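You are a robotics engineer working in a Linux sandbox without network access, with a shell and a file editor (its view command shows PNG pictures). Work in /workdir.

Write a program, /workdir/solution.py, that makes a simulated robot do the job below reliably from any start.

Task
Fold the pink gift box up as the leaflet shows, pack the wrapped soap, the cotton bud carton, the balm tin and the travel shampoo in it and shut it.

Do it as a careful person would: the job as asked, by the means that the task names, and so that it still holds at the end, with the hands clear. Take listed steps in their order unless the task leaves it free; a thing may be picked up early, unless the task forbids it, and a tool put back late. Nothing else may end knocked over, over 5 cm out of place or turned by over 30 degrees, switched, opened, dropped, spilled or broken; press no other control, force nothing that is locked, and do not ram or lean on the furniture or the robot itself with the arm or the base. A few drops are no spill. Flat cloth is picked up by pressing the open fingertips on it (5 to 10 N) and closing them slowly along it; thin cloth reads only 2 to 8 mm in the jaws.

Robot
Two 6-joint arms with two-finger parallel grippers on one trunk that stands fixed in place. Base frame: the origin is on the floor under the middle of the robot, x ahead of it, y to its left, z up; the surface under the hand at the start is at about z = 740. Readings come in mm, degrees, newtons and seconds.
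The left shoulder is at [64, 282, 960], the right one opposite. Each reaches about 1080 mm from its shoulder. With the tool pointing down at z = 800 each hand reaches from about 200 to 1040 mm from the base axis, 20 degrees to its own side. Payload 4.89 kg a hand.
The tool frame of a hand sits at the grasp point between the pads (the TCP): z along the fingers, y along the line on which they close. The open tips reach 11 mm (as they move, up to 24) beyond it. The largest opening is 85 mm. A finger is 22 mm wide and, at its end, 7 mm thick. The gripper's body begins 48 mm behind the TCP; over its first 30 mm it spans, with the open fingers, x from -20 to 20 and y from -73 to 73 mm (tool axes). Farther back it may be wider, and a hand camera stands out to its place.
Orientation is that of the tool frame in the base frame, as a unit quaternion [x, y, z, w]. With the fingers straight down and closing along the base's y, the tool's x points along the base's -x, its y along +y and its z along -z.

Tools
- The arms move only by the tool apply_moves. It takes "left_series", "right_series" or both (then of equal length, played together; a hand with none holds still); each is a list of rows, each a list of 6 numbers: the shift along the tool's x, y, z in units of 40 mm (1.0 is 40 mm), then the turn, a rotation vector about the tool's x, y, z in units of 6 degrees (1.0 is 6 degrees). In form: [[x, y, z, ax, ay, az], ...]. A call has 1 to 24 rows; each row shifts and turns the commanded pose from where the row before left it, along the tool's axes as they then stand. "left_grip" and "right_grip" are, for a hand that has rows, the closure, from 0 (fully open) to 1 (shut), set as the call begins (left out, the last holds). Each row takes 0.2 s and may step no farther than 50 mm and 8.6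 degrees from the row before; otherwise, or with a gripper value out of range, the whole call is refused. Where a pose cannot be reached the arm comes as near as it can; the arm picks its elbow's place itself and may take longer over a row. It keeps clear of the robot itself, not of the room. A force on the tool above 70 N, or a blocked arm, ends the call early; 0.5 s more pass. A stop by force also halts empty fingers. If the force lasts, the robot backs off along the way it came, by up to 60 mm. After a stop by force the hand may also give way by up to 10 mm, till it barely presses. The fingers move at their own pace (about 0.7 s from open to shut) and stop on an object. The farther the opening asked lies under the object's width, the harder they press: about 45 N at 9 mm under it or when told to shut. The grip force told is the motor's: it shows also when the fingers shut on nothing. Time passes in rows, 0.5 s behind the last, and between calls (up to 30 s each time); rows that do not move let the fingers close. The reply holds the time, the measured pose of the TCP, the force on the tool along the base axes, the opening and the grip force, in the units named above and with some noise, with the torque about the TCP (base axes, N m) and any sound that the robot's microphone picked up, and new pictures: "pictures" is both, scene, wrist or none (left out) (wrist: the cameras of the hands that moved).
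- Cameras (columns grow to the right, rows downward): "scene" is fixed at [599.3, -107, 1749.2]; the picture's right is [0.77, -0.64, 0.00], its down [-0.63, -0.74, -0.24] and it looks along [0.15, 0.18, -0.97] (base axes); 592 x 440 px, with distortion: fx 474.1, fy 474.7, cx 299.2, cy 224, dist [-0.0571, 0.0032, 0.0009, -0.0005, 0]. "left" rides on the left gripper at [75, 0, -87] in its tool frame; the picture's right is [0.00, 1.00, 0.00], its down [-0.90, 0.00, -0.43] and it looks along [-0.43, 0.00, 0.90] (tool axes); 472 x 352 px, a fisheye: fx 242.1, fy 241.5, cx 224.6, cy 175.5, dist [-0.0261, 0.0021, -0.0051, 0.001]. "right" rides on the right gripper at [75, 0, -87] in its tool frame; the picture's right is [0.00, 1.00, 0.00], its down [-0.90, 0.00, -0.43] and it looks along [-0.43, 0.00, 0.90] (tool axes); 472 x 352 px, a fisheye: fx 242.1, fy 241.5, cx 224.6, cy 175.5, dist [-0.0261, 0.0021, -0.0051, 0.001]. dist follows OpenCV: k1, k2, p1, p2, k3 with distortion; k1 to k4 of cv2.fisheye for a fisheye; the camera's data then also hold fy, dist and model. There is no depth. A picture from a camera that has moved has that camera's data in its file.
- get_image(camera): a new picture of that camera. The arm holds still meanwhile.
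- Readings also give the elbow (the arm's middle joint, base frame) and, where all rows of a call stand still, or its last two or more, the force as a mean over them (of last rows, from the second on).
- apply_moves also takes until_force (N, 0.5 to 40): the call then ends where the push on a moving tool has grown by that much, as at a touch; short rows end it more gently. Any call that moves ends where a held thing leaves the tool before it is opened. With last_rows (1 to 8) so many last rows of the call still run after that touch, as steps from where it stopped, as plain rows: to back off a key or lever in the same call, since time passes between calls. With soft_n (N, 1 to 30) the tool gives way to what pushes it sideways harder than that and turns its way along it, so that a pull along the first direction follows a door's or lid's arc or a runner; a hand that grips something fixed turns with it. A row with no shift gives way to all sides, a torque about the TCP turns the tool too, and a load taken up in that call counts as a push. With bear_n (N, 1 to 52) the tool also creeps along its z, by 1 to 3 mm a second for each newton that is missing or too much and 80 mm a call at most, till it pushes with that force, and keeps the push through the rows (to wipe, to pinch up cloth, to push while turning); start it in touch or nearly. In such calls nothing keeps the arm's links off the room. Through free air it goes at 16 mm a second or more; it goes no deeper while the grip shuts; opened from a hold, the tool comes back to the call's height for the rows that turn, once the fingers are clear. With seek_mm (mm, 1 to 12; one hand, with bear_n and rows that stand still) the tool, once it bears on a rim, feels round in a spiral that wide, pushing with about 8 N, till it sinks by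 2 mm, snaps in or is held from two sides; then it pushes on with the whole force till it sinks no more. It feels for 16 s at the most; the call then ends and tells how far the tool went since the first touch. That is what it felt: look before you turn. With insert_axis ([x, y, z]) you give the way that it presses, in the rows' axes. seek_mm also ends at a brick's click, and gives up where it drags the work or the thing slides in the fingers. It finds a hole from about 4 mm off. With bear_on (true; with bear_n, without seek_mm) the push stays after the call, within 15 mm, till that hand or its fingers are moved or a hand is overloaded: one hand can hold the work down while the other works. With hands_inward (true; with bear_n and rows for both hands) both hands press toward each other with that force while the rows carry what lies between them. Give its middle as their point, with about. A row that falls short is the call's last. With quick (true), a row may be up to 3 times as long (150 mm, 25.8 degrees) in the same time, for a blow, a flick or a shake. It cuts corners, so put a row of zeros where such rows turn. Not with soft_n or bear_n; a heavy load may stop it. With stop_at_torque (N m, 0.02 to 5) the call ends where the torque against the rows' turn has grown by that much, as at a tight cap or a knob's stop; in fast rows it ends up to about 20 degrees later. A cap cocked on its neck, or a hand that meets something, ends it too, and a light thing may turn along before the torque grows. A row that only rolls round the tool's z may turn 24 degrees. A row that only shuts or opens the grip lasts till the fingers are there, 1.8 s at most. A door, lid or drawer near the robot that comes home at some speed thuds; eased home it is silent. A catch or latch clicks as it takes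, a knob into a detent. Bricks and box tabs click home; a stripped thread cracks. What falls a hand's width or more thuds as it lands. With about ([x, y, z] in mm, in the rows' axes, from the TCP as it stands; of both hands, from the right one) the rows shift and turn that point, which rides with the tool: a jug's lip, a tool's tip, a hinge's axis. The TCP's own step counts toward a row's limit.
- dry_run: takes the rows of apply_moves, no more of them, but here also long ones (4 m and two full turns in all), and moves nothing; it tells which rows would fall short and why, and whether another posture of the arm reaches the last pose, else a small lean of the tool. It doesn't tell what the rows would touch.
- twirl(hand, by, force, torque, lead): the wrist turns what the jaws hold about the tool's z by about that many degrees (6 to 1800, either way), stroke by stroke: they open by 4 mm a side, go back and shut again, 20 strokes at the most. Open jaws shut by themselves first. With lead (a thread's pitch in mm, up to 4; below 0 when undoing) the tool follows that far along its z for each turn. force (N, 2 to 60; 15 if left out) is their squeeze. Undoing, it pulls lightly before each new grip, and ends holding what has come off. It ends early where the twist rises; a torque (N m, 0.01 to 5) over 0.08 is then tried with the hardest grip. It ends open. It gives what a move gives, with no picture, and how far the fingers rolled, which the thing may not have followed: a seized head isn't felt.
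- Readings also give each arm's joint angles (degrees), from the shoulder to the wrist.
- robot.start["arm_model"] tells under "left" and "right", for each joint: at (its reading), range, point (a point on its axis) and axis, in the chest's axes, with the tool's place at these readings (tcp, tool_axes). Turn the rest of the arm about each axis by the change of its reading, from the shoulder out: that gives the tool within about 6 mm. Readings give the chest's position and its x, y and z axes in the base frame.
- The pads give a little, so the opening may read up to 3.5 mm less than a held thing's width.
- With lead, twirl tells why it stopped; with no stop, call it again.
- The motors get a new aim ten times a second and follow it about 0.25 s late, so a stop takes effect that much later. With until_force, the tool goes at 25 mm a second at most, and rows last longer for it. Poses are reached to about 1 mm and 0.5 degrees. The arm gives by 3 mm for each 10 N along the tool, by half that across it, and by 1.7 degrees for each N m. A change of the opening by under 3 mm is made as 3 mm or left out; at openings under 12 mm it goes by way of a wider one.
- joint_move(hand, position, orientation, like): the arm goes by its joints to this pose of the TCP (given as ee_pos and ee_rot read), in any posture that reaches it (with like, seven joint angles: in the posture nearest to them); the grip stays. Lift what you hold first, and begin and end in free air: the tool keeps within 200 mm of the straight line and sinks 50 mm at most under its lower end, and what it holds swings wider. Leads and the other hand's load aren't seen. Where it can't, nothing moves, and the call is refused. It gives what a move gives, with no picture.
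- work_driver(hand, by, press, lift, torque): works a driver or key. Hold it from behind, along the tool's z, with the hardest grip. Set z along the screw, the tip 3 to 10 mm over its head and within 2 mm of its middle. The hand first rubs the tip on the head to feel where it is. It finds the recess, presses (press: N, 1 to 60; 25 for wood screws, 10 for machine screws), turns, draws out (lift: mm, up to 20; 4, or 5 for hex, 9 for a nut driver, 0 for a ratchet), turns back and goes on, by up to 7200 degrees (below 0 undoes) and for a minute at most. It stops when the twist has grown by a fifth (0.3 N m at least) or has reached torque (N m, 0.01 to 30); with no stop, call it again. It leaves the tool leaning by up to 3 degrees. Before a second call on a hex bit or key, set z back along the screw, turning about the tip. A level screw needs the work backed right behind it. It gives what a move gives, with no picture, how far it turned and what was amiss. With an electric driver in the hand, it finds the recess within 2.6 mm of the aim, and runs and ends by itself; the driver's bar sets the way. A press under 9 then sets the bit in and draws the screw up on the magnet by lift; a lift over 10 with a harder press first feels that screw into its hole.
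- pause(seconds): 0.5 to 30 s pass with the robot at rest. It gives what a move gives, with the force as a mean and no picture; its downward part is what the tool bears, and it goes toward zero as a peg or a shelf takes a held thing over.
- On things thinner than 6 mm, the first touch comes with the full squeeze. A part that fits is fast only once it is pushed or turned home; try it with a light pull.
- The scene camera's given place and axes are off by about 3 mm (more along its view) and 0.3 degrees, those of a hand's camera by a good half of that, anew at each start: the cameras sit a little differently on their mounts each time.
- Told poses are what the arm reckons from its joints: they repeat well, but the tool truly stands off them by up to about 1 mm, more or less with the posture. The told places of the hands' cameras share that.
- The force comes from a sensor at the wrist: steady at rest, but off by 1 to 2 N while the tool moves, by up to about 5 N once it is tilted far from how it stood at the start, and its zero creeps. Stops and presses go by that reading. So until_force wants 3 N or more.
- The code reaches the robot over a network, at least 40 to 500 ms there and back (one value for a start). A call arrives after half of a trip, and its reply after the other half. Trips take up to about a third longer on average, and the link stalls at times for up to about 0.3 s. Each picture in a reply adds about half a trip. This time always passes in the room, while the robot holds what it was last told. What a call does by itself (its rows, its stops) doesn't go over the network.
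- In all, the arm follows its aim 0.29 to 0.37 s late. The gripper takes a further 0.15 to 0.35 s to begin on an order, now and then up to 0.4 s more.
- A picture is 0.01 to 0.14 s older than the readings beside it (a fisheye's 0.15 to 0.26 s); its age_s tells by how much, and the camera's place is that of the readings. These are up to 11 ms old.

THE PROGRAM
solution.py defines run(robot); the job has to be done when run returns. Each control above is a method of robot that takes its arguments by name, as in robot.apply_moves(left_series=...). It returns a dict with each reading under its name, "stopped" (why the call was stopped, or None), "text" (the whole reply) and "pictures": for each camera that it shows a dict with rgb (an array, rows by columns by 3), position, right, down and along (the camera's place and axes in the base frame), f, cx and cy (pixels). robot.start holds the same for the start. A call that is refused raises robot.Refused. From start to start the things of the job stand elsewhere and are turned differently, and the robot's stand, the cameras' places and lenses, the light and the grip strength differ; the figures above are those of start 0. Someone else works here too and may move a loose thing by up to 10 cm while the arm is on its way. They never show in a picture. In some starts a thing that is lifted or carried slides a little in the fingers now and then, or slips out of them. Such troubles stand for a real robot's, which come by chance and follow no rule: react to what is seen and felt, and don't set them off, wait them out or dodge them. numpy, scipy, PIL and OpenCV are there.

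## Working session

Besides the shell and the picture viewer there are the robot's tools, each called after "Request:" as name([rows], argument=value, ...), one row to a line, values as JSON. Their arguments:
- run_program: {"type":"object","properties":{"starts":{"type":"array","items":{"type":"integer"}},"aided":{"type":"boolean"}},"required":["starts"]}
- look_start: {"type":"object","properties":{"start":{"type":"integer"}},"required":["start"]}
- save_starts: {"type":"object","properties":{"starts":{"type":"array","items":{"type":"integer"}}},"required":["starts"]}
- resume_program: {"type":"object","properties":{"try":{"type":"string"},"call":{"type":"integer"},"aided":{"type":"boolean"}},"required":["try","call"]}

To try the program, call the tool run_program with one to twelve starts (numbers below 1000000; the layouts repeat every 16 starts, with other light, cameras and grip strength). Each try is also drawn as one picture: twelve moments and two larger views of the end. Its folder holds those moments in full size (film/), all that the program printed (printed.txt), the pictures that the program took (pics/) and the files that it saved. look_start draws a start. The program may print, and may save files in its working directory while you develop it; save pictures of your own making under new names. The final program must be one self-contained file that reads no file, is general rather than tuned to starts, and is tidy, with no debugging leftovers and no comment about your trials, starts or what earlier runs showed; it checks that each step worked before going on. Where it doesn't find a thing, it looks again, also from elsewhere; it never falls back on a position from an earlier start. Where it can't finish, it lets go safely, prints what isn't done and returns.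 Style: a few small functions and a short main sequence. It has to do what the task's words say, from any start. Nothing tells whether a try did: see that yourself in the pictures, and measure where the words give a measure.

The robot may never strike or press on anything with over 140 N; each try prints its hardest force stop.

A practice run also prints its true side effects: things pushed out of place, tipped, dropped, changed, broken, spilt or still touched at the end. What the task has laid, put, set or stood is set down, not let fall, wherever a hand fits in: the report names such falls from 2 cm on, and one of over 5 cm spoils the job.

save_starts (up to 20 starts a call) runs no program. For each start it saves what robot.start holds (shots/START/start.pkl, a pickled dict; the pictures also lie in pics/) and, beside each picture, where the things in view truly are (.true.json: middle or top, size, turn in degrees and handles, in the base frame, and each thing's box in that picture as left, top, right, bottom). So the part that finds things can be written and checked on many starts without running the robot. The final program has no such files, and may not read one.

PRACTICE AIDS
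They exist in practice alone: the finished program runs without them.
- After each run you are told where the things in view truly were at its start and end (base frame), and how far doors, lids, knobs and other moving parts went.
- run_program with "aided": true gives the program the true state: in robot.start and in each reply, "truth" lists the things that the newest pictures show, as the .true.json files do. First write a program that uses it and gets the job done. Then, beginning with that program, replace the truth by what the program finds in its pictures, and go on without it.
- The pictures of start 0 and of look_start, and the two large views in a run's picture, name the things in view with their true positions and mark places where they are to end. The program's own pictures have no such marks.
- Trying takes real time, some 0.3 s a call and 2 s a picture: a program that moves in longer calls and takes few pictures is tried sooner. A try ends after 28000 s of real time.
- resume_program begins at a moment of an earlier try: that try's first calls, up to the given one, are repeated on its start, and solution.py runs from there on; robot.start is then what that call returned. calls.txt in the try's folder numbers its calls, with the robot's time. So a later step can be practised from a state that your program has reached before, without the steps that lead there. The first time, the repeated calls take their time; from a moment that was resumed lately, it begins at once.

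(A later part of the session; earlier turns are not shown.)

Request:
run_program(starts=[100,101,102,103,104,105,106,107,108,109,110,111], aided=false)

```text
start 100: the program ran to its end; ended at 996 s after 478 calls; force stops 0; side effects: none; picture: runs/045_start100/film.png
truly, at the start (base frame, mm): pink gift box middle [679.0, -18.0, 741.0], turned -170.0 degrees; wrapped soap middle [525.0, 169.0, 749.0], turned 16.0 degrees; pink gift box inside top [679.0, -20.0, 743.0], turned -170.0 degrees; cotton bud carton middle [694.0, 390.0, 749.0], turned -18.0 degrees; balm tin middle [919.0, -285.0, 749.0], turned -46.0 degrees; travel shampoo middle [439.0, -204.0, 749.0], turned 84.0 degrees; pink gift box lid flap middle [726.0, -274.0, 741.0], turned to 0.0 degrees (shut 90.0, open 0.0); pink gift box right lid wing middle [619.0, -213.0, 741.0], turned to 0.0 degrees (shut 90.0, open 0.0); pink gift box lid middle [711.0, -194.0, 741.0], turned to -0.0 degrees (shut 90.0, open 0.0); pink gift box inner wall middle [653.0, 123.0, 741.0], turned to 0.0 degrees (shut 90.0, open 0.0); pink gift box right back ear middle [593.0, -127.0, 741.0], turned to 0.0 degrees (shut 90.0, open 0.0); pink gift box left lid wing middle [804.0, -179.0, 741.0], turned to 0.0 degrees (shut 90.0, open 0.0); pink gift box back wall middle [695.0, -109.0, 741.0], turned to -0.0 degrees (shut 90.0, open 0.0); pink gift box wall top middle [658.0, 97.0, 741.0], turned to -0.0 degrees (shut 90.0, open 0.0); pink gift box front wall middle [662.0, 72.0, 741.0], turned to -0.0 degrees (shut 90.0, open 0.0); pink gift box right front ear middle [559.0, 56.0, 741.0], turned to -0.0 degrees (shut 90.0, open 0.0)
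truly, at the end (base frame, mm): pink gift box inside top [562.0, 58.0, 743.0], turned 90.0 degrees; pink gift box left lid wing middle [559.0, -18.0, 769.0], turned to 93.7 degrees (shut 90.0, open 0.0); pink gift box right lid wing middle [560.0, 134.0, 769.0], turned to 93.7 degrees (shut 90.0, open 0.0); pink gift box left side middle [563.0, -23.0, 764.0], turned to 90.0 degrees (shut 90.0, open 0.0); pink gift box right side middle [564.0, 139.0, 764.0], turned to 90.6 degrees (shut 90.0, open 0.0); pink gift box lid middle [557.0, 58.0, 785.0], turned to 93.6 degrees (shut 90.0, open 0.0); pink gift box back wall middle [494.0, 59.0, 764.0], turned to 87.3 degrees (shut 90.0, open 0.0); pink gift box wall top middle [630.0, 58.0, 786.0], turned to 94.8 degrees (shut 90.0, open 0.0); pink gift box inner wall middle [626.0, 58.0, 764.0], turned to 84.3 degrees (shut 90.0, open 0.0); pink gift box front wall middle [633.0, 57.0, 764.0], turned to 89.4 degrees (shut 90.0, open 0.0)
truly, parts that move: pink gift box lid flap turns from 90 (shut) to 0 (open) degrees: 0 at the start, -0.2 to 95.6 on the way, 85.9 at the end; pink gift box right lid wing turns from 90 (shut) to 0 (open) degrees: 0 at the start, 0 to 157.8 on the way, 93.7 at the end; pink gift box lid turns from 90 (shut) to 0 (open) degrees: -0 at the start, -2.3 to 93.6 on the way, 93.6 at the end; pink gift box inner wall turns from 90 (shut) to 0 (open) degrees: 0 at the start, 0 to 108.8 on the way, 84.3 at the end; pink gift box right back ear turns from 90 (shut) to 0 (open) degrees: 0 at the start, -61.9 to 158.3 on the way, 89.4 at the end; pink gift box left lid wing turns from 90 (shut) to 0 (open) degrees: 0 at the start, 0 to 158 on the way, 93.7 at the end; pink gift box back wall turns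 from 90 (shut) to 0 (open) degrees: -0 at the start, -0 to 90.7 on the way, 87.3 at the end; pink gift box wall top turns from 90 (shut) to 0 (open) degrees: -0 at the start, -0 to 98.2 on the way, 94.8 at the end
The box is folded, packed and shut.

start 101: the program ran to its end; ended at 848 s after 410 calls; force stops 0; side effects: none; picture: runs/045_start101/film.png
truly, at the start (base frame, mm): pink gift box middle [764.0, -41.0, 741.0], turned 100.0 degrees; wrapped soap middle [680.0, 264.0, 749.0], turned -132.0 degrees; pink gift box inside top [762.0, -42.0, 743.0], turned 100.0 degrees; cotton bud carton middle [941.0, 397.0, 749.0], turned 157.0 degrees; balm tin middle [642.0, -247.0, 749.0], turned -125.0 degrees; travel shampoo middle [844.0, -247.0, 749.0], turned 144.0 degrees; pink gift box left lid wing middle [601.0, -164.0, 741.0], turned to 0.0 degrees (shut 90.0, open 0.0); pink gift box lid flap middle [507.0, -85.0, 741.0], turned to 0.0 degrees (shut 90.0, open 0.0); pink gift box lid middle [588.0, -71.0, 741.0], turned to 0.0 degrees (shut 90.0, open 0.0); pink gift box left back ear middle [692.0, -159.0, 741.0], turned to 0.0 degrees (shut 90.0, open 0.0); pink gift box right back ear middle [656.0, 46.0, 741.0], turned to 0.0 degrees (shut 90.0, open 0.0); pink gift box back wall middle [673.0, -57.0, 741.0], turned to -0.0 degrees (shut 90.0, open 0.0); pink gift box right lid wing middle [569.0, 21.0, 741.0], turned to 0.0 degrees (shut 90.0, open 0.0); pink gift box right side middle [746.0, 61.0, 741.0], turned to 0.0 degrees (shut 90.0, open 0.0); pink gift box left side middle [781.0, -144.0, 741.0], turned to 0.0 degrees (shut 90.0, open 0.0); pink gift box right front ear middle [839.0, 77.0, 741.0], turned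 to -0.0 degrees (shut 90.0, open 0.0)
truly, at the end (base frame, mm): pink gift box inside top [662.0, 0.0, 743.0], turned 90.0 degrees; pink gift box left lid wing middle [660.0, -76.0, 768.0], turned to 93.2 degrees (shut 90.0, open 0.0); pink gift box right lid wing middle [659.0, 76.0, 768.0], turned to 93.2 degrees (shut 90.0, open 0.0); pink gift box right side middle [664.0, 81.0, 764.0], turned to 90.0 degrees (shut 90.0, open 0.0); pink gift box left side middle [665.0, -82.0, 764.0], turned to 90.0 degrees (shut 90.0, open 0.0); pink gift box lid middle [657.0, 0.0, 785.0], turned to 93.9 degrees (shut 90.0, open 0.0); pink gift box back wall middle [594.0, 0.0, 764.0], turned to 87.3 degrees (shut 90.0, open 0.0); pink gift box wall top middle [730.0, 0.0, 786.0], turned to 93.7 degrees (shut 90.0, open 0.0); pink gift box inner wall middle [726.0, 0.0, 764.0], turned to 85.4 degrees (shut 90.0, open 0.0); pink gift box front wall middle [734.0, 0.0, 764.0], turned to 89.4 degrees (shut 90.0, open 0.0)
truly, parts that move: pink gift box left lid wing turns from 90 (shut) to 0 (open) degrees: 0 at the start, 0 to 157 on the way, 93.2 at the end; pink gift box lid flap turns from 90 (shut) to 0 (open) degrees: 0 at the start, -0.1 to 94.6 on the way, 85.6 at the end; pink gift box lid turns from 90 (shut) to 0 (open) degrees: 0 at the start, -2.2 to 93.9 on the way, 93.9 at the end; pink gift box left back ear turns from 90 (shut) to 0 (open) degrees: 0 at the start, -50.8 to 159.1 on the way, 89.4 at the end; pink gift box right back ear turns from 90 (shut) to 0 (open) degrees: 0 at the start, -51.3 to 162.2 on the way, 89.4 at the end; pink gift box back wall turns from 90 (shut) to 0 (open) degrees: -0 at the start, -0 to 90.8 on the way, 87.3 at the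 end; pink gift box right lid wing turns from 90 (shut) to 0 (open) degrees: 0 at the start, 0 to 157.1 on the way, 93.2 at the end; pink gift box right side turns from 90 (shut) to 0 (open) degrees: 0 at the start, 0 to 152.4 on the way, 90 at the end
The box is folded, packed and shut.

start 102: the program ran to its end; ended at 909 s after 481 calls; force stops 0; side effects: none; picture: runs/045_start102/film.png
truly, at the start (base frame, mm): pink gift box middle [717.0, -70.0, 741.0], turned 65.0 degrees; wrapped soap middle [759.0, 213.0, 749.0], turned -86.0 degrees; pink gift box inside top [715.0, -69.0, 743.0], turned 65.0 degrees; cotton bud carton middle [585.0, 251.0, 749.0], turned -85.0 degrees; balm tin middle [706.0, -365.0, 749.0], turned 115.0 degrees; travel shampoo middle [927.0, -295.0, 749.0], turned 159.0 degrees; pink gift box left front ear middle [758.0, -204.0, 741.0], turned to -0.0 degrees (shut 90.0, open 0.0); pink gift box left side middle [673.0, -164.0, 741.0], turned to 0.0 degrees (shut 90.0, open 0.0); pink gift box right lid wing middle [593.0, 92.0, 741.0], turned to 0.0 degrees (shut 90.0, open 0.0); pink gift box left back ear middle [590.0, -125.0, 741.0], turned to 0.0 degrees (shut 90.0, open 0.0); pink gift box right back ear middle [679.0, 63.0, 741.0], turned to 0.0 degrees (shut 90.0, open 0.0); pink gift box front wall middle [800.0, -109.0, 741.0], turned to -0.0 degrees (shut 90.0, open 0.0); pink gift box wall top middle [823.0, -120.0, 741.0], turned to -0.0 degrees (shut 90.0, open 0.0); pink gift box inner wall middle [847.0, -131.0, 741.0], turned to 0.0 degrees (shut 90.0, open 0.0); pink gift box right side middle [761.0, 24.0, 741.0], turned to 0.0 degrees (shut 90.0, open 0.0); pink gift box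 lid middle [556.0, 6.0, 741.0], turned to 0.0 degrees (shut 90.0, open 0.0)
truly, at the end (base frame, mm): pink gift box middle [564.0, 63.0, 741.0], turned 86.0 degrees; pink gift box inside top [563.0, 63.0, 743.0], turned 86.0 degrees; pink gift box left lid wing middle [555.0, -13.0, 769.0], turned to 92.8 degrees (shut 90.0, open 0.0); pink gift box right lid wing middle [565.0, 139.0, 769.0], turned to 93.5 degrees (shut 90.0, open 0.0); pink gift box left side middle [559.0, -19.0, 764.0], turned to 90.0 degrees (shut 90.0, open 0.0); pink gift box right side middle [569.0, 144.0, 764.0], turned to 90.0 degrees (shut 90.0, open 0.0); pink gift box lid middle [557.0, 63.0, 786.0], turned to 93.4 degrees (shut 90.0, open 0.0); pink gift box back wall middle [494.0, 67.0, 764.0], turned to 87.2 degrees (shut 90.0, open 0.0); pink gift box wall top middle [630.0, 59.0, 786.0], turned to 94.8 degrees (shut 90.0, open 0.0); pink gift box inner wall middle [626.0, 59.0, 764.0], turned to 84.3 degrees (shut 90.0, open 0.0); pink gift box front wall middle [633.0, 58.0, 764.0], turned to 89.4 degrees (shut 90.0, open 0.0)
truly, parts that move: pink gift box left front ear turns from 90 (shut) to 0 (open) degrees: -0 at the start, -55.8 to 150.5 on the way, 89.6 at the end; pink gift box left side turns from 90 (shut) to 0 (open) degrees: 0 at the start, 0 to 153.7 on the way, 90 at the end; pink gift box right lid wing turns from 90 (shut) to 0 (open) degrees: 0 at the start, 0 to 157.8 on the way, 93.5 at the end; pink gift box left back ear turns from 90 (shut) to 0 (open) degrees: 0 at the start, -55.7 to 160.6 on the way, 89.4 at the end; pink gift box right back ear turns from 90 (shut) to 0 (open) degrees: 0 at the start, -56.7 to 158.9 on the way, 89.4 at the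 end; pink gift box front wall turns from 90 (shut) to 0 (open) degrees: -0 at the start, -0 to 90.6 on the way, 89.4 at the end; pink gift box wall top turns from 90 (shut) to 0 (open) degrees: -0 at the start, -0 to 97.7 on the way, 94.8 at the end; pink gift box inner wall turns from 90 (shut) to 0 (open) degrees: 0 at the start, -1.3 to 110 on the way, 84.3 at the end
The box is folded, packed and shut.

start 103: the program ran to its end; ended at 811 s after 431 calls; force stops 0; side effects: none; picture: runs/045_start103/film.png
truly, at the start (base frame, mm): pink gift box middle [754.0, 7.0, 741.0], turned 62.0 degrees; wrapped soap middle [775.0, 273.0, 749.0], turned -41.0 degrees; pink gift box inside top [752.0, 8.0, 743.0], turned 62.0 degrees; cotton bud carton middle [904.0, 372.0, 749.0], turned -142.0 degrees; balm tin middle [644.0, -200.0, 749.0], turned 27.0 degrees; travel shampoo middle [808.0, -385.0, 749.0], turned 176.0 degrees; pink gift box right lid wing middle [637.0, 174.0, 741.0], turned to 0.0 degrees (shut 90.0, open 0.0); pink gift box left back ear middle [625.0, -43.0, 741.0], turned to 0.0 degrees (shut 90.0, open 0.0); pink gift box left side middle [706.0, -85.0, 741.0], turned to 0.0 degrees (shut 90.0, open 0.0); pink gift box lid flap middle [523.0, 127.0, 741.0], turned to 0.0 degrees (shut 90.0, open 0.0); pink gift box left lid wing middle [550.0, 8.0, 741.0], turned to 0.0 degrees (shut 90.0, open 0.0); pink gift box lid middle [596.0, 89.0, 741.0], turned to 0.0 degrees (shut 90.0, open 0.0); pink gift box right back ear middle [721.0, 141.0, 741.0], turned to 0.0 degrees (shut 90.0, open 0.0); pink gift box left front ear middle [789.0, -129.0, 741.0], turned to -0.0 degrees (shut 90.0, open 0.0); pink gift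 box back wall middle [672.0, 50.0, 741.0], turned to -0.0 degrees (shut 90.0, open 0.0)
truly, at the end (base frame, mm): pink gift box middle [663.0, 2.0, 741.0], turned 88.0 degrees; pink gift box inside top [661.0, 2.0, 743.0], turned 88.0 degrees; pink gift box left lid wing middle [655.0, -73.0, 769.0], turned to 94.1 degrees (shut 90.0, open 0.0); pink gift box right lid wing middle [661.0, 78.0, 769.0], turned to 93.4 degrees (shut 90.0, open 0.0); pink gift box left side middle [660.0, -79.0, 764.0], turned to 90.0 degrees (shut 90.0, open 0.0); pink gift box right side middle [666.0, 84.0, 764.0], turned to 90.0 degrees (shut 90.0, open 0.0); pink gift box lid middle [656.0, 3.0, 786.0], turned to 93.3 degrees (shut 90.0, open 0.0); pink gift box back wall middle [592.0, 5.0, 764.0], turned to 87.3 degrees (shut 90.0, open 0.0); pink gift box wall top middle [729.0, 0.0, 786.0], turned to 94.8 degrees (shut 90.0, open 0.0); pink gift box inner wall middle [725.0, 0.0, 764.0], turned to 84.3 degrees (shut 90.0, open 0.0); pink gift box front wall middle [732.0, 0.0, 764.0], turned to 89.4 degrees (shut 90.0, open 0.0)
truly, parts that move: pink gift box right lid wing turns from 90 (shut) to 0 (open) degrees: 0 at the start, 0 to 157.3 on the way, 93.4 at the end; pink gift box left back ear turns from 90 (shut) to 0 (open) degrees: 0 at the start, -50.8 to 159.7 on the way, 90.3 at the end; pink gift box left side turns from 90 (shut) to 0 (open) degrees: 0 at the start, 0 to 152.2 on the way, 90 at the end; pink gift box lid flap turns from 90 (shut) to 0 (open) degrees: 0 at the start, 0 to 97.2 on the way, 86.2 at the end; pink gift box left lid wing turns from 90 (shut) to 0 (open) degrees: 0 at the start, 0 to 158.2 on the way, 94.1 at the end; pink gift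 box lid turns from 90 (shut) to 0 (open) degrees: 0 at the start, -2.3 to 93.3 on the way, 93.3 at the end; pink gift box right back ear turns from 90 (shut) to 0 (open) degrees: 0 at the start, -55.1 to 159.9 on the way, 90.3 at the end; pink gift box left front ear turns from 90 (shut) to 0 (open) degrees: -0 at the start, -50.8 to 151 on the way, 89.6 at the end
The box is folded, packed and shut.

start 104: the program ran to its end; ended at 989 s after 523 calls; force stops 0; side effects: none; picture: runs/045_start104/film.png
truly, at the start (base frame, mm): pink gift box middle [519.0, -31.0, 741.0], turned -26.0 degrees; wrapped soap middle [796.0, 266.0, 749.0], turned -38.0 degrees; pink gift box inside top [520.0, -29.0, 743.0], turned -26.0 degrees; cotton bud carton middle [800.0, -54.0, 749.0], turned -25.0 degrees; balm tin middle [534.0, -335.0, 749.0], turned 122.0 degrees; travel shampoo middle [657.0, -187.0, 749.0], turned -87.0 degrees; pink gift box lid middle [597.0, 130.0, 741.0], turned to 0.0 degrees (shut 90.0, open 0.0); pink gift box left lid wing middle [514.0, 173.0, 741.0], turned to 0.0 degrees (shut 90.0, open 0.0); pink gift box lid flap middle [633.0, 204.0, 741.0], turned to 0.0 degrees (shut 90.0, open 0.0); pink gift box back wall middle [559.0, 52.0, 741.0], turned to -0.0 degrees (shut 90.0, open 0.0); pink gift box left back ear middle [465.0, 97.0, 741.0], turned to 0.0 degrees (shut 90.0, open 0.0); pink gift box right lid wing middle [683.0, 92.0, 741.0], turned to 0.0 degrees (shut 90.0, open 0.0); pink gift box right back ear middle [653.0, 6.0, 741.0], turned to 0.0 degrees (shut 90.0, open 0.0); pink gift box left side middle [426.0, 15.0, 741.0], turned to 0.0 degrees (shut 90.0, open 0.0); pink gift box right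 side middle [613.0, -76.0, 741.0], turned to 0.0 degrees (shut 90.0, open 0.0); pink gift box right front ear middle [572.0, -161.0, 741.0], turned to -0.0 degrees (shut 90.0, open 0.0)
truly, at the end (base frame, mm): pink gift box inside top [560.0, 61.0, 743.0], turned 88.0 degrees; pink gift box left lid wing middle [554.0, -15.0, 769.0], turned to 93.8 degrees (shut 90.0, open 0.0); pink gift box right lid wing middle [560.0, 136.0, 769.0], turned to 94.7 degrees (shut 90.0, open 0.0); pink gift box left side middle [558.0, -21.0, 764.0], turned to 90.0 degrees (shut 90.0, open 0.0); pink gift box right side middle [565.0, 142.0, 764.0], turned to 90.0 degrees (shut 90.0, open 0.0); pink gift box lid middle [554.0, 61.0, 785.0], turned to 93.7 degrees (shut 90.0, open 0.0); pink gift box back wall middle [491.0, 63.0, 764.0], turned to 87.3 degrees (shut 90.0, open 0.0); pink gift box wall top middle [627.0, 58.0, 786.0], turned to 94.8 degrees (shut 90.0, open 0.0); pink gift box inner wall middle [624.0, 58.0, 764.0], turned to 84.3 degrees (shut 90.0, open 0.0); pink gift box front wall middle [631.0, 58.0, 764.0], turned to 89.4 degrees (shut 90.0, open 0.0)
truly, parts that move: pink gift box lid turns from 90 (shut) to 0 (open) degrees: 0 at the start, -2.3 to 93.7 on the way, 93.7 at the end; pink gift box left lid wing turns from 90 (shut) to 0 (open) degrees: 0 at the start, 0 to 158.1 on the way, 93.8 at the end; pink gift box lid flap turns from 90 (shut) to 0 (open) degrees: 0 at the start, -0.3 to 94.5 on the way, 85.8 at the end; pink gift box back wall turns from 90 (shut) to 0 (open) degrees: -0 at the start, -0.1 to 90.7 on the way, 87.3 at the end; pink gift box left back ear turns from 90 (shut) to 0 (open) degrees: 0 at the start, -54.5 to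 157.2 on the way, 89.4 at the end; pink gift box right lid wing turns from 90 (shut) to 0 (open) degrees: 0 at the start, 0 to 159.4 on the way, 94.7 at the end; pink gift box right back ear turns from 90 (shut) to 0 (open) degrees: 0 at the start, -53.3 to 162 on the way, 89.4 at the end; pink gift box left side turns from 90 (shut) to 0 (open) degrees: 0 at the start, 0 to 153.3 on the way, 90 at the end
The box is folded, packed and shut.

start 105: the program ran to its end; ended at 889 s after 478 calls; force stops 0; side effects: none; picture: runs/045_start105/film.png
truly, at the start (base frame, mm): pink gift box middle [795.0, 99.0, 741.0], turned -177.0 degrees; wrapped soap middle [995.0, 408.0, 749.0], turned -135.0 degrees; pink gift box inside top [795.0, 98.0, 743.0], turned -177.0 degrees; cotton bud carton middle [590.0, 350.0, 749.0], turned 129.0 degrees; balm tin middle [617.0, -52.0, 749.0], turned 130.0 degrees; travel shampoo middle [728.0, -261.0, 749.0], turned -73.0 degrees; pink gift box right lid wing middle [712.0, -87.0, 741.0], turned to 0.0 degrees (shut 90.0, open 0.0); pink gift box right back ear middle [697.0, 2.0, 741.0], turned to 0.0 degrees (shut 90.0, open 0.0); pink gift box inner wall middle [786.0, 242.0, 741.0], turned to 0.0 degrees (shut 90.0, open 0.0); pink gift box right front ear middle [685.0, 187.0, 741.0], turned to -0.0 degrees (shut 90.0, open 0.0); pink gift box lid flap middle [811.0, -160.0, 741.0], turned to 0.0 degrees (shut 90.0, open 0.0); pink gift box lid middle [806.0, -79.0, 741.0], turned to -0.0 degrees (shut 90.0, open 0.0); pink gift box wall top middle [788.0, 217.0, 741.0], turned to -0.0 degrees (shut 90.0, open 0.0); pink gift box right side middle [691.0, 93.0, 741.0], turned to 0.0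 degrees (shut 90.0, open 0.0); pink gift box front wall middle [789.0, 191.0, 741.0], turned to -0.0 degrees (shut 90.0, open 0.0); pink gift box back wall middle [801.0, 8.0, 741.0], turned to -0.0 degrees (shut 90.0, open 0.0)
truly, at the end (base frame, mm): pink gift box middle [600.0, 29.0, 741.0], turned 92.0 degrees; pink gift box inside top [598.0, 29.0, 743.0], turned 92.0 degrees; pink gift box right lid wing middle [594.0, 105.0, 770.0], turned to 93.9 degrees (shut 90.0, open 0.0); pink gift box left lid wing middle [598.0, -46.0, 770.0], turned to 94.4 degrees (shut 90.0, open 0.0); pink gift box right side middle [598.0, 111.0, 764.0], turned to 90.0 degrees (shut 90.0, open 0.0); pink gift box left side middle [602.0, -52.0, 764.0], turned to 90.0 degrees (shut 90.0, open 0.0); pink gift box lid middle [593.0, 29.0, 787.0], turned to 92.6 degrees (shut 90.0, open 0.0); pink gift box back wall middle [530.0, 28.0, 764.0], turned to 87.3 degrees (shut 90.0, open 0.0); pink gift box wall top middle [666.0, 31.0, 786.0], turned to 94.2 degrees (shut 90.0, open 0.0); pink gift box inner wall middle [662.0, 31.0, 764.0], turned to 84.8 degrees (shut 90.0, open 0.0); pink gift box front wall middle [669.0, 31.0, 764.0], turned to 89.4 degrees (shut 90.0, open 0.0)
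truly, parts that move: pink gift box right lid wing turns from 90 (shut) to 0 (open) degrees: 0 at the start, 0 to 157.9 on the way, 93.9 at the end; pink gift box right back ear turns from 90 (shut) to 0 (open) degrees: 0 at the start, -56.9 to 162.9 on the way, 90.8 at the end; pink gift box inner wall turns from 90 (shut) to 0 (open) degrees: 0 at the start, 0 to 109.5 on the way, 84.8 at the end; pink gift box right front ear turns from 90 (shut) to 0 (open) degrees: -0 at the start, -57 to 151.7 on the way, 89.6 at the end; pink gift box lid flap turns from 90 (shut) to 0 (open) degrees: 0 at the start, -0.1 to 97.2 on the way, 86.9 at the end; pink gift box lid turns from 90 (shut) to 0 (open) degrees: -0 at the start, -2.2 to 92.6 on the way, 92.6 at the end; pink gift box wall top turns from 90 (shut) to 0 (open) degrees: -0 at the start, -0 to 97.2 on the way, 94.2 at the end; pink gift box right side turns from 90 (shut) to 0 (open) degrees: 0 at the start, 0 to 154 on the way, 90 at the end
The box is folded, packed and shut.

start 106: the program ran to its end; ended at 1016 s after 520 calls; force stops 0; side effects: none; picture: runs/045_start106/film.png
truly, at the start (base frame, mm): pink gift box middle [789.0, 97.0, 741.0], turned -162.0 degrees; wrapped soap middle [857.0, 435.0, 749.0], turned -93.0 degrees; pink gift box inside top [789.0, 95.0, 743.0], turned -162.0 degrees; cotton bud carton middle [707.0, 422.0, 749.0], turned 102.0 degrees; balm tin middle [655.0, -108.0, 749.0], turned 78.0 degrees; travel shampoo middle [547.0, 74.0, 749.0], turned 48.0 degrees; pink gift box right back ear middle [718.0, -22.0, 741.0], turned to 0.0 degrees (shut 90.0, open 0.0); pink gift box right lid wing middle [755.0, -105.0, 741.0], turned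 to 0.0 degrees (shut 90.0, open 0.0); pink gift box right side middle [690.0, 65.0, 741.0], turned to 0.0 degrees (shut 90.0, open 0.0); pink gift box back wall middle [817.0, 9.0, 741.0], turned to -0.0 degrees (shut 90.0, open 0.0); pink gift box lid middle [843.0, -73.0, 741.0], turned to -0.0 degrees (shut 90.0, open 0.0); pink gift box right front ear middle [661.0, 154.0, 741.0], turned to -0.0 degrees (shut 90.0, open 0.0); pink gift box lid flap middle [869.0, -151.0, 741.0], turned to 0.0 degrees (shut 90.0, open 0.0); pink gift box inner wall middle [745.0, 233.0, 741.0], turned to 0.0 degrees (shut 90.0, open 0.0); pink gift box wall top middle [753.0, 209.0, 741.0], turned to -0.0 degrees (shut 90.0, open 0.0); pink gift box front wall middle [761.0, 184.0, 741.0], turned to -0.0 degrees (shut 90.0, open 0.0)
truly, at the end (base frame, mm): pink gift box middle [612.0, 22.0, 741.0], turned 91.0 degrees; pink gift box inside top [611.0, 22.0, 743.0], turned 91.0 degrees; pink gift box left lid wing middle [609.0, -54.0, 770.0], turned to 93.2 degrees (shut 90.0, open 0.0); pink gift box right lid wing middle [607.0, 98.0, 770.0], turned to 93.8 degrees (shut 90.0, open 0.0); pink gift box left side middle [614.0, -60.0, 764.0], turned to 90.0 degrees (shut 90.0, open 0.0); pink gift box right side middle [611.0, 103.0, 764.0], turned to 90.0 degrees (shut 90.0, open 0.0); pink gift box lid middle [605.0, 22.0, 787.0], turned to 92.4 degrees (shut 90.0, open 0.0); pink gift box back wall middle [542.0, 21.0, 764.0], turned to 87.1 degrees (shut 90.0, open 0.0); pink gift box wall top middle [678.0, 23.0, 786.0], turned to 94.8 degrees (shut 90.0, open 0.0); pink gift box inner wall middle [675.0, 23.0, 764.0], turned to 84.3 degrees (shut 90.0, open 0.0);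 pink gift box front wall middle [682.0, 23.0, 764.0], turned to 89.4 degrees (shut 90.0, open 0.0)
truly, parts that move: pink gift box right back ear turns from 90 (shut) to 0 (open) degrees: 0 at the start, -58.1 to 161.2 on the way, 89.4 at the end; pink gift box right lid wing turns from 90 (shut) to 0 (open) degrees: 0 at the start, 0 to 158.1 on the way, 93.8 at the end; pink gift box right side turns from 90 (shut) to 0 (open) degrees: 0 at the start, 0 to 154.4 on the way, 90 at the end; pink gift box back wall turns from 90 (shut) to 0 (open) degrees: -0 at the start, -0 to 90.7 on the way, 87.1 at the end; pink gift box lid turns from 90 (shut) to 0 (open) degrees: -0 at the start, -2.3 to 92.4 on the way, 92.4 at the end; pink gift box right front ear turns from 90 (shut) to 0 (open) degrees: -0 at the start, -58.1 to 151.9 on the way, 89.6 at the end; pink gift box lid flap turns from 90 (shut) to 0 (open) degrees: 0 at the start, 0 to 95.4 on the way, 87 at the end; pink gift box inner wall turns from 90 (shut) to 0 (open) degrees: 0 at the start, 0 to 109.6 on the way, 84.3 at the end
Looking again: stopped in row 3 (left hand): the held thing left the tool; the commanded pose is now the measured one
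The box is folded, packed and shut.

start 107: the program ran to its end; ended at 1061 s after 461 calls; force stops 0; side effects: none; picture: runs/045_start107/film.png
truly, at the start (base frame, mm): pink gift box middle [683.0, 1.0, 741.0], turned 117.0 degrees; wrapped soap middle [651.0, 300.0, 749.0], turned -17.0 degrees; pink gift box inside top [682.0, 1.0, 743.0], turned 117.0 degrees; cotton bud carton middle [490.0, 135.0, 749.0], turned -15.0 degrees; balm tin middle [677.0, -208.0, 749.0], turned -46.0 degrees; travel shampoo middle [856.0, -227.0, 749.0], turned -29.0 degrees; pink gift box left lid wing middle [565.0, -165.0, 741.0], turned to 0.0 degrees (shut 90.0, open 0.0); pink gift box left back ear middle [650.0, -133.0, 741.0], turned to 0.0 degrees (shut 90.0, open 0.0); pink gift box right side middle [636.0, 94.0, 741.0], turned to 0.0 degrees (shut 90.0, open 0.0); pink gift box right front ear middle [720.0, 137.0, 741.0], turned to -0.0 degrees (shut 90.0, open 0.0); pink gift box right back ear middle [555.0, 52.0, 741.0], turned to 0.0 degrees (shut 90.0, open 0.0); pink gift box lid middle [525.0, -80.0, 741.0], turned to 0.0 degrees (shut 90.0, open 0.0); pink gift box lid flap middle [452.0, -118.0, 741.0], turned to 0.0 degrees (shut 90.0, open 0.0); pink gift box left side middle [731.0, -91.0, 741.0], turned to 0.0 degrees (shut 90.0, open 0.0); pink gift box back wall middle [602.0, -41.0, 741.0], turned to -0.0 degrees (shut 90.0, open 0.0); pink gift box right lid wing middle [480.0, 2.0, 741.0], turned to 0.0 degrees (shut 90.0, open 0.0)
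truly, at the end (base frame, mm): pink gift box inside top [562.0, 61.0, 743.0], turned 89.0 degrees; pink gift box right lid wing middle [561.0, 137.0, 770.0], turned to 93.5 degrees (shut 90.0, open 0.0); pink gift box left lid wing middle [558.0, -14.0, 771.0], turned to 94.3 degrees (shut 90.0, open 0.0); pink gift box right side middle [565.0, 142.0, 764.0], turned to 91.6 degrees (shut 90.0, open 0.0); pink gift box left side middle [562.0, -20.0, 764.0], turned to 90.6 degrees (shut 90.0, open 0.0); pink gift box lid middle [557.0, 61.0, 787.0], turned to 92.1 degrees (shut 90.0, open 0.0); pink gift box back wall middle [494.0, 63.0, 764.0], turned to 87.2 degrees (shut 90.0, open 0.0); pink gift box wall top middle [630.0, 60.0, 786.0], turned to 94.8 degrees (shut 90.0, open 0.0); pink gift box inner wall middle [626.0, 60.0, 764.0], turned to 84.3 degrees (shut 90.0, open 0.0); pink gift box front wall middle [633.0, 60.0, 764.0], turned to 89.4 degrees (shut 90.0, open 0.0)
truly, parts that move: pink gift box left lid wing turns from 90 (shut) to 0 (open) degrees: 0 at the start, 0 to 158.5 on the way, 94.3 at the end; pink gift box left back ear turns from 90 (shut) to 0 (open) degrees: 0 at the start, -61.2 to 160.2 on the way, 90.5 at the end; pink gift box right side turns from 90 (shut) to 0 (open) degrees: 0 at the start, 0 to 154.1 on the way, 91.6 at the end; pink gift box right front ear turns from 90 (shut) to 0 (open) degrees: -0 at the start, -57.4 to 151 on the way, 89.6 at the end; pink gift box right back ear turns from 90 (shut) to 0 (open) degrees: 0 at the start, -57.4 to 160.5 on the way, 91.1 at the end; pink gift box lid turns from 90 (shut) to 0 (open) degrees: 0 at the start, -2.3 to 92.1 on the way, 92.1 at the end; pink gift box lid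 flap turns from 90 (shut) to 0 (open) degrees: 0 at the start, -0.1 to 96.3 on the way, 87.3 at the end; pink gift box left side turns from 90 (shut) to 0 (open) degrees: 0 at the start, 0 to 155.3 on the way, 90.6 at the end
The box is folded, packed and shut.

start 108: the program ran to its end; ended at 992 s after 449 calls; force stops 0; side effects: none; picture: runs/045_start108/film.png
truly, at the start (base frame, mm): pink gift box middle [804.0, 16.0, 741.0], turned 60.0 degrees; wrapped soap middle [754.0, 376.0, 749.0], turned 147.0 degrees; pink gift box inside top [803.0, 17.0, 743.0], turned 60.0 degrees; cotton bud carton middle [926.0, 189.0, 749.0], turned 156.0 degrees; balm tin middle [718.0, -219.0, 749.0], turned 123.0 degrees; travel shampoo middle [1016.0, -100.0, 749.0], turned -71.0 degrees; pink gift box lid flap middle [578.0, 145.0, 741.0], turned to 0.0 degrees (shut 90.0, open 0.0); pink gift box right lid wing middle [693.0, 187.0, 741.0], turned to 0.0 degrees (shut 90.0, open 0.0); pink gift box lid middle [649.0, 104.0, 741.0], turned to 0.0 degrees (shut 90.0, open 0.0); pink gift box left lid wing middle [601.0, 24.0, 741.0], turned to 0.0 degrees (shut 90.0, open 0.0); pink gift box left back ear middle [674.0, -29.0, 741.0], turned to 0.0 degrees (shut 90.0, open 0.0); pink gift box back wall middle [725.0, 61.0, 741.0], turned to -0.0 degrees (shut 90.0, open 0.0); pink gift box left side middle [753.0, -74.0, 741.0], turned to 0.0 degrees (shut 90.0, open 0.0); pink gift box right back ear middle [777.0, 152.0, 741.0], turned to 0.0 degrees (shut 90.0, open 0.0); pink gift box left front ear middle [835.0, -121.0, 741.0], turned to -0.0 degrees (shut 90.0, open 0.0)
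truly, at the end (base frame, mm): pink gift box middle [666.0, 3.0, 741.0], turned 88.0 degrees; pink gift box inside top [664.0, 3.0, 743.0], turned 88.0 degrees; pink gift box left lid wing middle [659.0, -73.0, 769.0], turned to 92.5 degrees (shut 90.0, open 0.0); pink gift box right lid wing middle [664.0, 79.0, 769.0], turned to 94.0 degrees (shut 90.0, open 0.0); pink gift box left side middle [663.0, -78.0, 764.0], turned to 90.0 degrees (shut 90.0, open 0.0); pink gift box right side middle [668.0, 85.0, 764.0], turned to 90.0 degrees (shut 90.0, open 0.0); pink gift box lid middle [659.0, 4.0, 786.0], turned to 93.2 degrees (shut 90.0, open 0.0); pink gift box back wall middle [595.0, 6.0, 764.0], turned to 87.2 degrees (shut 90.0, open 0.0); pink gift box wall top middle [732.0, 1.0, 786.0], turned to 94.8 degrees (shut 90.0, open 0.0); pink gift box inner wall middle [728.0, 1.0, 764.0], turned to 84.3 degrees (shut 90.0, open 0.0); pink gift box front wall middle [735.0, 1.0, 764.0], turned to 89.4 degrees (shut 90.0, open 0.0)
truly, parts that move: pink gift box lid flap turns from 90 (shut) to 0 (open) degrees: 0 at the start, -0.2 to 95.9 on the way, 86.3 at the end; pink gift box right lid wing turns from 90 (shut) to 0 (open) degrees: 0 at the start, 0 to 158.2 on the way, 94 at the end; pink gift box lid turns from 90 (shut) to 0 (open) degrees: 0 at the start, -2.3 to 93.2 on the way, 93.2 at the end; pink gift box left lid wing turns from 90 (shut) to 0 (open) degrees: 0 at the start, 0 to 155.6 on the way, 92.5 at the end; pink gift box left back ear turns from 90 (shut) to 0 (open) degrees: 0 at the start, -49.5 to 157.9 on the way, 89.4 at the end; pink gift box back wall turns from 90 (shut) to 0 (open) degrees: -0 at the start, -0 to 90.7 on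 the way, 87.2 at the end; pink gift box left side turns from 90 (shut) to 0 (open) degrees: 0 at the start, 0 to 151.9 on the way, 90 at the end; pink gift box right back ear turns from 90 (shut) to 0 (open) degrees: 0 at the start, -52.4 to 160.9 on the way, 89.4 at the end
The box is folded, packed and shut.

start 109: the program ran to its end; ended at 954 s after 483 calls; force stops 0; side effects: none; picture: runs/045_start109/film.png
truly, at the start (base frame, mm): pink gift box middle [508.0, 58.0, 741.0], turned -136.0 degrees; wrapped soap middle [448.0, 377.0, 749.0], turned -8.0 degrees; pink gift box inside top [509.0, 57.0, 743.0], turned -136.0 degrees; cotton bud carton middle [654.0, 310.0, 749.0], turned -11.0 degrees; balm tin middle [693.0, -265.0, 749.0], turned -105.0 degrees; travel shampoo middle [641.0, -391.0, 749.0], turned 151.0 degrees; pink gift box lid flap middle [689.0, -129.0, 741.0], turned to 0.0 degrees (shut 90.0, open 0.0); pink gift box right lid wing middle [566.0, -137.0, 741.0], turned to 0.0 degrees (shut 90.0, open 0.0); pink gift box lid middle [632.0, -70.0, 741.0], turned to 0.0 degrees (shut 90.0, open 0.0); pink gift box right back ear middle [497.0, -79.0, 741.0], turned to 0.0 degrees (shut 90.0, open 0.0); pink gift box left front ear middle [517.0, 198.0, 741.0], turned to -0.0 degrees (shut 90.0, open 0.0); pink gift box left lid wing middle [701.0, -7.0, 741.0], turned to 0.0 degrees (shut 90.0, open 0.0); pink gift box back wall middle [572.0, -8.0, 741.0], turned to -0.0 degrees (shut 90.0, open 0.0); pink gift box left side middle [583.0, 131.0, 741.0], turned to 0.0 degrees (shut 90.0, open 0.0); gift box leaflet middle [893.0, 8.0, 873.0], turned -103.0 degrees; pink gift box right side middle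 [433.0, -14.0, 741.0], turned to 0.0 degrees (shut 90.0, open 0.0)
truly, at the end (base frame, mm): pink gift box middle [517.0, 91.0, 741.0], turned 90.0 degrees; pink gift box inside top [516.0, 91.0, 743.0], turned 90.0 degrees; pink gift box right lid wing middle [513.0, 167.0, 769.0], turned to 93.2 degrees (shut 90.0, open 0.0); pink gift box left lid wing middle [512.0, 15.0, 769.0], turned to 93.3 degrees (shut 90.0, open 0.0); pink gift box right side middle [518.0, 172.0, 764.0], turned to 90.0 degrees (shut 90.0, open 0.0); pink gift box left side middle [517.0, 9.0, 764.0], turned to 90.0 degrees (shut 90.0, open 0.0); pink gift box lid middle [510.0, 91.0, 785.0], turned to 93.7 degrees (shut 90.0, open 0.0); pink gift box back wall middle [447.0, 91.0, 764.0], turned to 87.3 degrees (shut 90.0, open 0.0); pink gift box wall top middle [583.0, 91.0, 786.0], turned to 94.8 degrees (shut 90.0, open 0.0); pink gift box inner wall middle [579.0, 91.0, 764.0], turned to 84.3 degrees (shut 90.0, open 0.0); pink gift box front wall middle [587.0, 91.0, 764.0], turned to 89.4 degrees (shut 90.0, open 0.0); gift box leaflet middle [893.0, 8.0, 873.0], turned -103.0 degrees
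truly, parts that move: pink gift box lid flap turns from 90 (shut) to 0 (open) degrees: 0 at the start, 0 to 95.9 on the way, 85.9 at the end; pink gift box right lid wing turns from 90 (shut) to 0 (open) degrees: 0 at the start, 0 to 157.4 on the way, 93.2 at the end; pink gift box lid turns from 90 (shut) to 0 (open) degrees: 0 at the start, -2.3 to 93.7 on the way, 93.7 at the end; pink gift box right back ear turns from 90 (shut) to 0 (open) degrees: 0 at the start, -60.6 to 161.9 on the way, 89.4 at the end; pink gift box left front ear turns from 90 (shut) to 0 (open) degrees: -0 at the start, -60.1 to 151.4 on the way, 89.6 at the end; pink gift box left lid wing turns from 90 (shut) to 0 (open) degrees: 0 at the start, 0 to 157.5 on the way, 93.3 at the end; pink gift box back wall turns from 90 (shut) to 0 (open) degrees: -0 at the start, -0 to 90.8 on the way, 87.3 at the end; pink gift box left side turns from 90 (shut) to 0 (open) degrees: 0 at the start, 0 to 155 on the way, 90 at the end
Looking again: the cotton bud carton is no longer where it was
The box is folded, packed and shut.

start 110: the program ran to its end; ended at 1002 s after 486 calls; force stops 0; side effects: none; picture: runs/045_start110/film.png
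truly, at the start (base frame, mm): pink gift box middle [749.0, 154.0, 741.0], turned 153.0 degrees; wrapped soap middle [565.0, 216.0, 749.0], turned -156.0 degrees; pink gift box inside top [748.0, 152.0, 743.0], turned 153.0 degrees; cotton bud carton middle [460.0, 249.0, 749.0], turned -153.0 degrees; balm tin middle [551.0, -136.0, 749.0], turned 139.0 degrees; travel shampoo middle [705.0, -236.0, 749.0], turned 80.0 degrees; pink gift box right side middle [656.0, 201.0, 741.0], turned to 0.0 degrees (shut 90.0, open 0.0); pink gift box lid flap middle [631.0, -78.0, 741.0], turned to 0.0 degrees (shut 90.0, open 0.0); pink gift box right front ear middle [699.0, 285.0, 741.0], turned to -0.0 degrees (shut 90.0, open 0.0); pink gift box right back ear middle [615.0, 120.0, 741.0], turned to 0.0 degrees (shut 90.0, open 0.0); pink gift box right lid wing middle [583.0, 35.0, 741.0], turned to 0.0 degrees (shut 90.0, open 0.0); pink gift box lid middle [668.0, -5.0, 741.0], turned to 0.0 degrees (shut 90.0, open 0.0); pink gift box front wall middle [791.0, 236.0, 741.0], turned to -0.0 degrees (shut 90.0, open 0.0); pink gift box wall top middle [802.0, 259.0, 741.0], turned to -0.0 degrees (shut 90.0, open 0.0); pink gift box back wall middle [708.0, 72.0, 741.0], turned to -0.0 degrees (shut 90.0, open 0.0); pink gift box inner wall middle [814.0, 282.0, 741.0], turned to 0.0 degrees (shut 90.0, open 0.0)
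truly, at the end (base frame, mm): pink gift box middle [561.0, 62.0, 741.0], turned 91.0 degrees; pink gift box inside top [559.0, 62.0, 743.0], turned 91.0 degrees; pink gift box right lid wing middle [555.0, 137.0, 770.0], turned to 94.0 degrees (shut 90.0, open 0.0); pink gift box left lid wing middle [558.0, -14.0, 770.0], turned to 94.3 degrees (shut 90.0, open 0.0); pink gift box right side middle [559.0, 143.0, 764.0], turned to 90.0 degrees (shut 90.0, open 0.0); pink gift box left side middle [562.0, -20.0, 764.0], turned to 90.0 degrees (shut 90.0, open 0.0); pink gift box lid middle [554.0, 62.0, 786.0], turned to 92.8 degrees (shut 90.0, open 0.0); pink gift box back wall middle [490.0, 60.0, 764.0], turned to 87.3 degrees (shut 90.0, open 0.0); pink gift box wall top middle [627.0, 63.0, 786.0], turned to 94.8 degrees (shut 90.0, open 0.0); pink gift box inner wall middle [623.0, 63.0, 764.0], turned to 84.3 degrees (shut 90.0, open 0.0); pink gift box front wall middle [630.0, 63.0, 764.0], turned to 89.4 degrees (shut 90.0, open 0.0)
truly, parts that move: pink gift box right side turns from 90 (shut) to 0 (open) degrees: 0 at the start, 0 to 154.3 on the way, 90 at the end; pink gift box lid flap turns from 90 (shut) to 0 (open) degrees: 0 at the start, 0 to 97.4 on the way, 86.6 at the end; pink gift box right front ear turns from 90 (shut) to 0 (open) degrees: -0 at the start, -58.1 to 147.4 on the way, 89.6 at the end; pink gift box right back ear turns from 90 (shut) to 0 (open) degrees: 0 at the start, -58 to 160.6 on the way, 90.3 at the end; pink gift box right lid wing turns from 90 (shut) to 0 (open) degrees: 0 at the start, 0 to 158 on the way, 94 at the end; pink gift box lid turns from 90 (shut) to 0 (open) degrees: 0 at the start, -2.3 to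 92.8 on the way, 92.8 at the end; pink gift box front wall turns from 90 (shut) to 0 (open) degrees: -0 at the start, -0 to 90.6 on the way, 89.4 at the end; pink gift box wall top turns from 90 (shut) to 0 (open) degrees: -0 at the start, -0 to 97.5 on the way, 94.8 at the end
The box is folded, packed and shut.

start 111: the program ran to its end; ended at 891 s after 462 calls; force stops 0; side effects: none; picture: runs/045_start111/film.png
truly, at the start (base frame, mm): pink gift box middle [726.0, 96.0, 741.0], turned 98.0 degrees; wrapped soap middle [740.0, 441.0, 749.0], turned -50.0 degrees; pink gift box inside top [725.0, 95.0, 743.0], turned 98.0 degrees; cotton bud carton middle [826.0, 349.0, 749.0], turned -100.0 degrees; balm tin middle [744.0, -102.0, 749.0], turned 66.0 degrees; travel shampoo middle [639.0, -184.0, 749.0], turned -99.0 degrees; pink gift box left lid wing middle [560.0, -23.0, 741.0], turned to 0.0 degrees (shut 90.0, open 0.0); pink gift box left back ear middle [651.0, -20.0, 741.0], turned to 0.0 degrees (shut 90.0, open 0.0); pink gift box lid middle [550.0, 70.0, 741.0], turned to 0.0 degrees (shut 90.0, open 0.0); pink gift box lid flap middle [469.0, 59.0, 741.0], turned to 0.0 degrees (shut 90.0, open 0.0); pink gift box left side middle [741.0, -7.0, 741.0], turned to 0.0 degrees (shut 90.0, open 0.0); pink gift box back wall middle [635.0, 83.0, 741.0], turned to -0.0 degrees (shut 90.0, open 0.0); pink gift box right side middle [712.0, 199.0, 741.0], turned to 0.0 degrees (shut 90.0, open 0.0); pink gift box right lid wing middle [534.0, 163.0, 741.0], turned to 0.0 degrees (shut 90.0, open 0.0); pink gift box right back ear middle [621.0, 186.0, 741.0], turned to 0.0 degrees (shut 90.0, open 0.0); pink gift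 box right front ear middle [805.0, 212.0, 741.0], turned to -0.0 degrees (shut 90.0, open 0.0)
truly, at the end (base frame, mm): pink gift box inside top [663.0, 3.0, 743.0], turned 90.0 degrees; pink gift box left lid wing middle [660.0, -73.0, 769.0], turned to 93.2 degrees (shut 90.0, open 0.0); pink gift box right lid wing middle [661.0, 78.0, 769.0], turned to 94.2 degrees (shut 90.0, open 0.0); pink gift box left side middle [664.0, -79.0, 764.0], turned to 90.0 degrees (shut 90.0, open 0.0); pink gift box right side middle [665.0, 84.0, 764.0], turned to 90.0 degrees (shut 90.0, open 0.0); pink gift box lid middle [657.0, 3.0, 786.0], turned to 93.2 degrees (shut 90.0, open 0.0); pink gift box back wall middle [594.0, 3.0, 764.0], turned to 87.2 degrees (shut 90.0, open 0.0); pink gift box wall top middle [731.0, 2.0, 786.0], turned to 94.8 degrees (shut 90.0, open 0.0); pink gift box inner wall middle [727.0, 2.0, 764.0], turned to 84.3 degrees (shut 90.0, open 0.0); pink gift box front wall middle [734.0, 2.0, 764.0], turned to 89.4 degrees (shut 90.0, open 0.0)
truly, parts that move: pink gift box left lid wing turns from 90 (shut) to 0 (open) degrees: 0 at the start, 0 to 156.9 on the way, 93.2 at the end; pink gift box left back ear turns from 90 (shut) to 0 (open) degrees: 0 at the start, -51.2 to 158.9 on the way, 89.4 at the end; pink gift box lid turns from 90 (shut) to 0 (open) degrees: 0 at the start, -2.3 to 93.2 on the way, 93.2 at the end; pink gift box lid flap turns from 90 (shut) to 0 (open) degrees: 0 at the start, -0.1 to 95.6 on the way, 86.3 at the end; pink gift box left side turns from 90 (shut) to 0 (open) degrees: 0 at the start, 0 to 152.4 on the way, 90 at the end; pink gift box back wall turns from 90 (shut) to 0 (open) degrees: -0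 at the start, -0 to 90.8 on the way, 87.2 at the end; pink gift box right side turns from 90 (shut) to 0 (open) degrees: 0 at the start, 0 to 153.6 on the way, 90 at the end; pink gift box right lid wing turns from 90 (shut) to 0 (open) degrees: 0 at the start, 0 to 158.7 on the way, 94.2 at the end
The box is folded, packed and shut.
```

```bash
cd /workdir; cmp solution.py final_v1.py && ls runs/045_start100 runs/045_start100/film; ls runs/045_start100/pics | tail -14; tail -5 runs/045_start100/calls.txt | cut -c1-200; cat runs/045_start100/printed.txt
```

```text
runs/045_start100:
calls.txt
film
film.png
pics
printed.txt
solution.py

runs/045_start100/film:
00_0s.png
01_37s.png
02_99s.png
03_152s.png
04_219s.png
05_341s.png
06_503s.png
07_576s.png
08_686s.png
09_797s.png
10_893s.png
11_996s.png
486_right.json
486_right.png
497_left.json
497_left.png
498_right.json
498_right.png
499_scene.json
499_scene.png
522_left.json
522_left.png
523_right.json
523_right.png
524_scene.json
524_scene.png
474 992.4 s apply_moves
475 993.8 s pause
476 994.1 s get_image
477 994.6 s get_image
478 995.9 s get_image
The box is folded, packed and shut.
```

View /workdir/runs/045_start106/film.png

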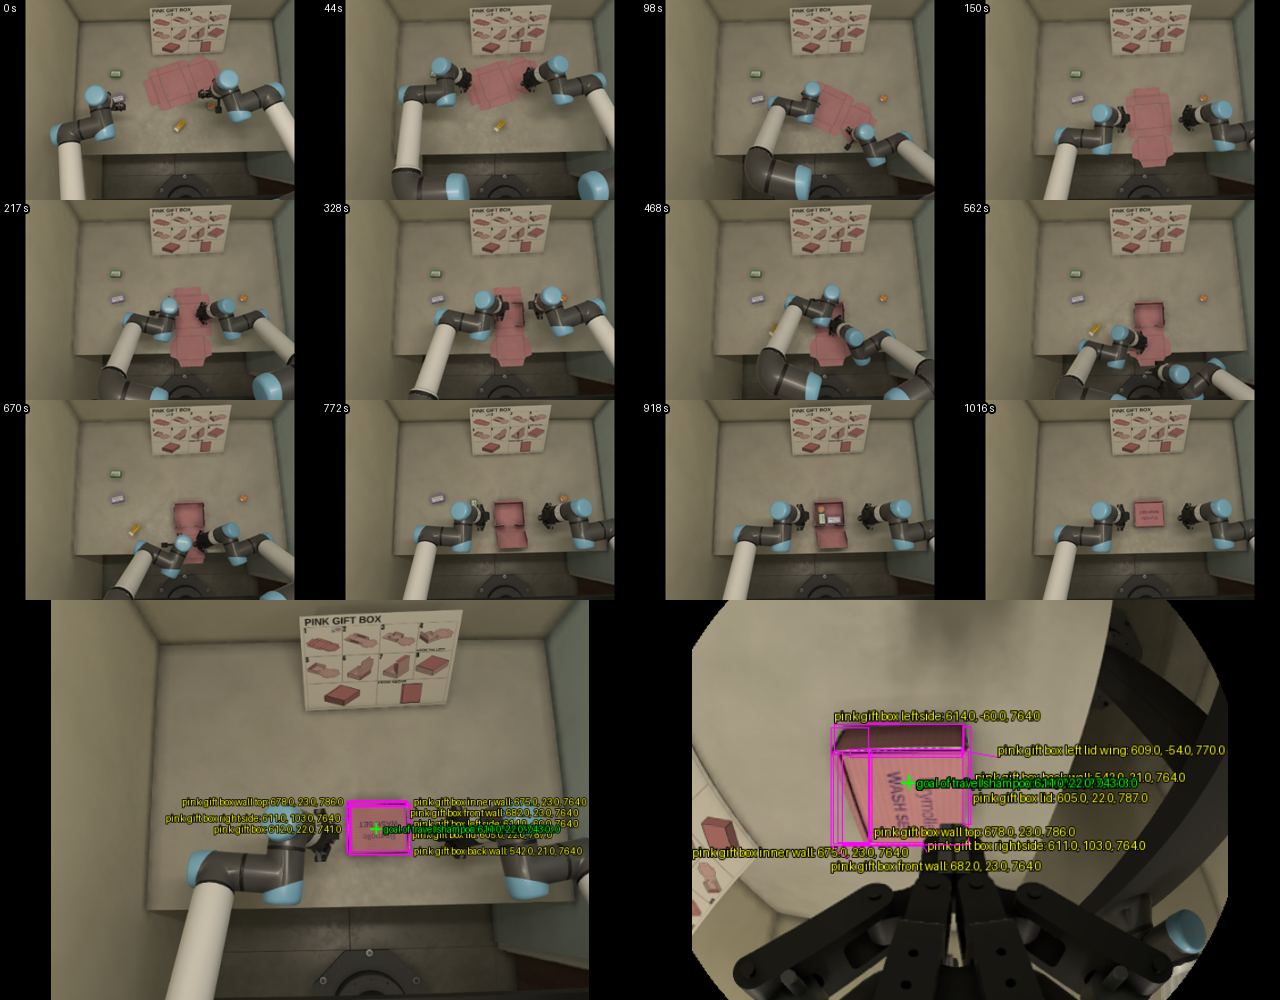

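```bash
cd /workdir && cat > mont.py <<'E'
import sys,glob,cv2,numpy as np,os
n=sys.argv[1]; tiles=[]
for d in sorted(glob.glob(f'runs/{n}_*')):
    L=sorted(glob.glob(d+'/pics/*_left.png'),key=lambda p:int(os.path.basename(p).split('_')[0]))
    ims=[cv2.imread(p)[80:250,135:335] for p in L[-2:]]
    t=np.hstack(ims); t=np.clip(t*(150/np.percentile(t,80)),0,255).astype(np.uint8)
    cv2.putText(t,d.split('start')[1],(2,14),0,.5,(0,255,255),1); tiles.append(t)
while len(tiles)%3: tiles.append(0*tiles[0])
cv2.imwrite(f'mont_{n}.png',np.vstack([np.hstack(tiles[i:i+3]) for i in range(0,len(tiles),3)]))
E
python3 mont.py 045
```

```text
(no output)
```

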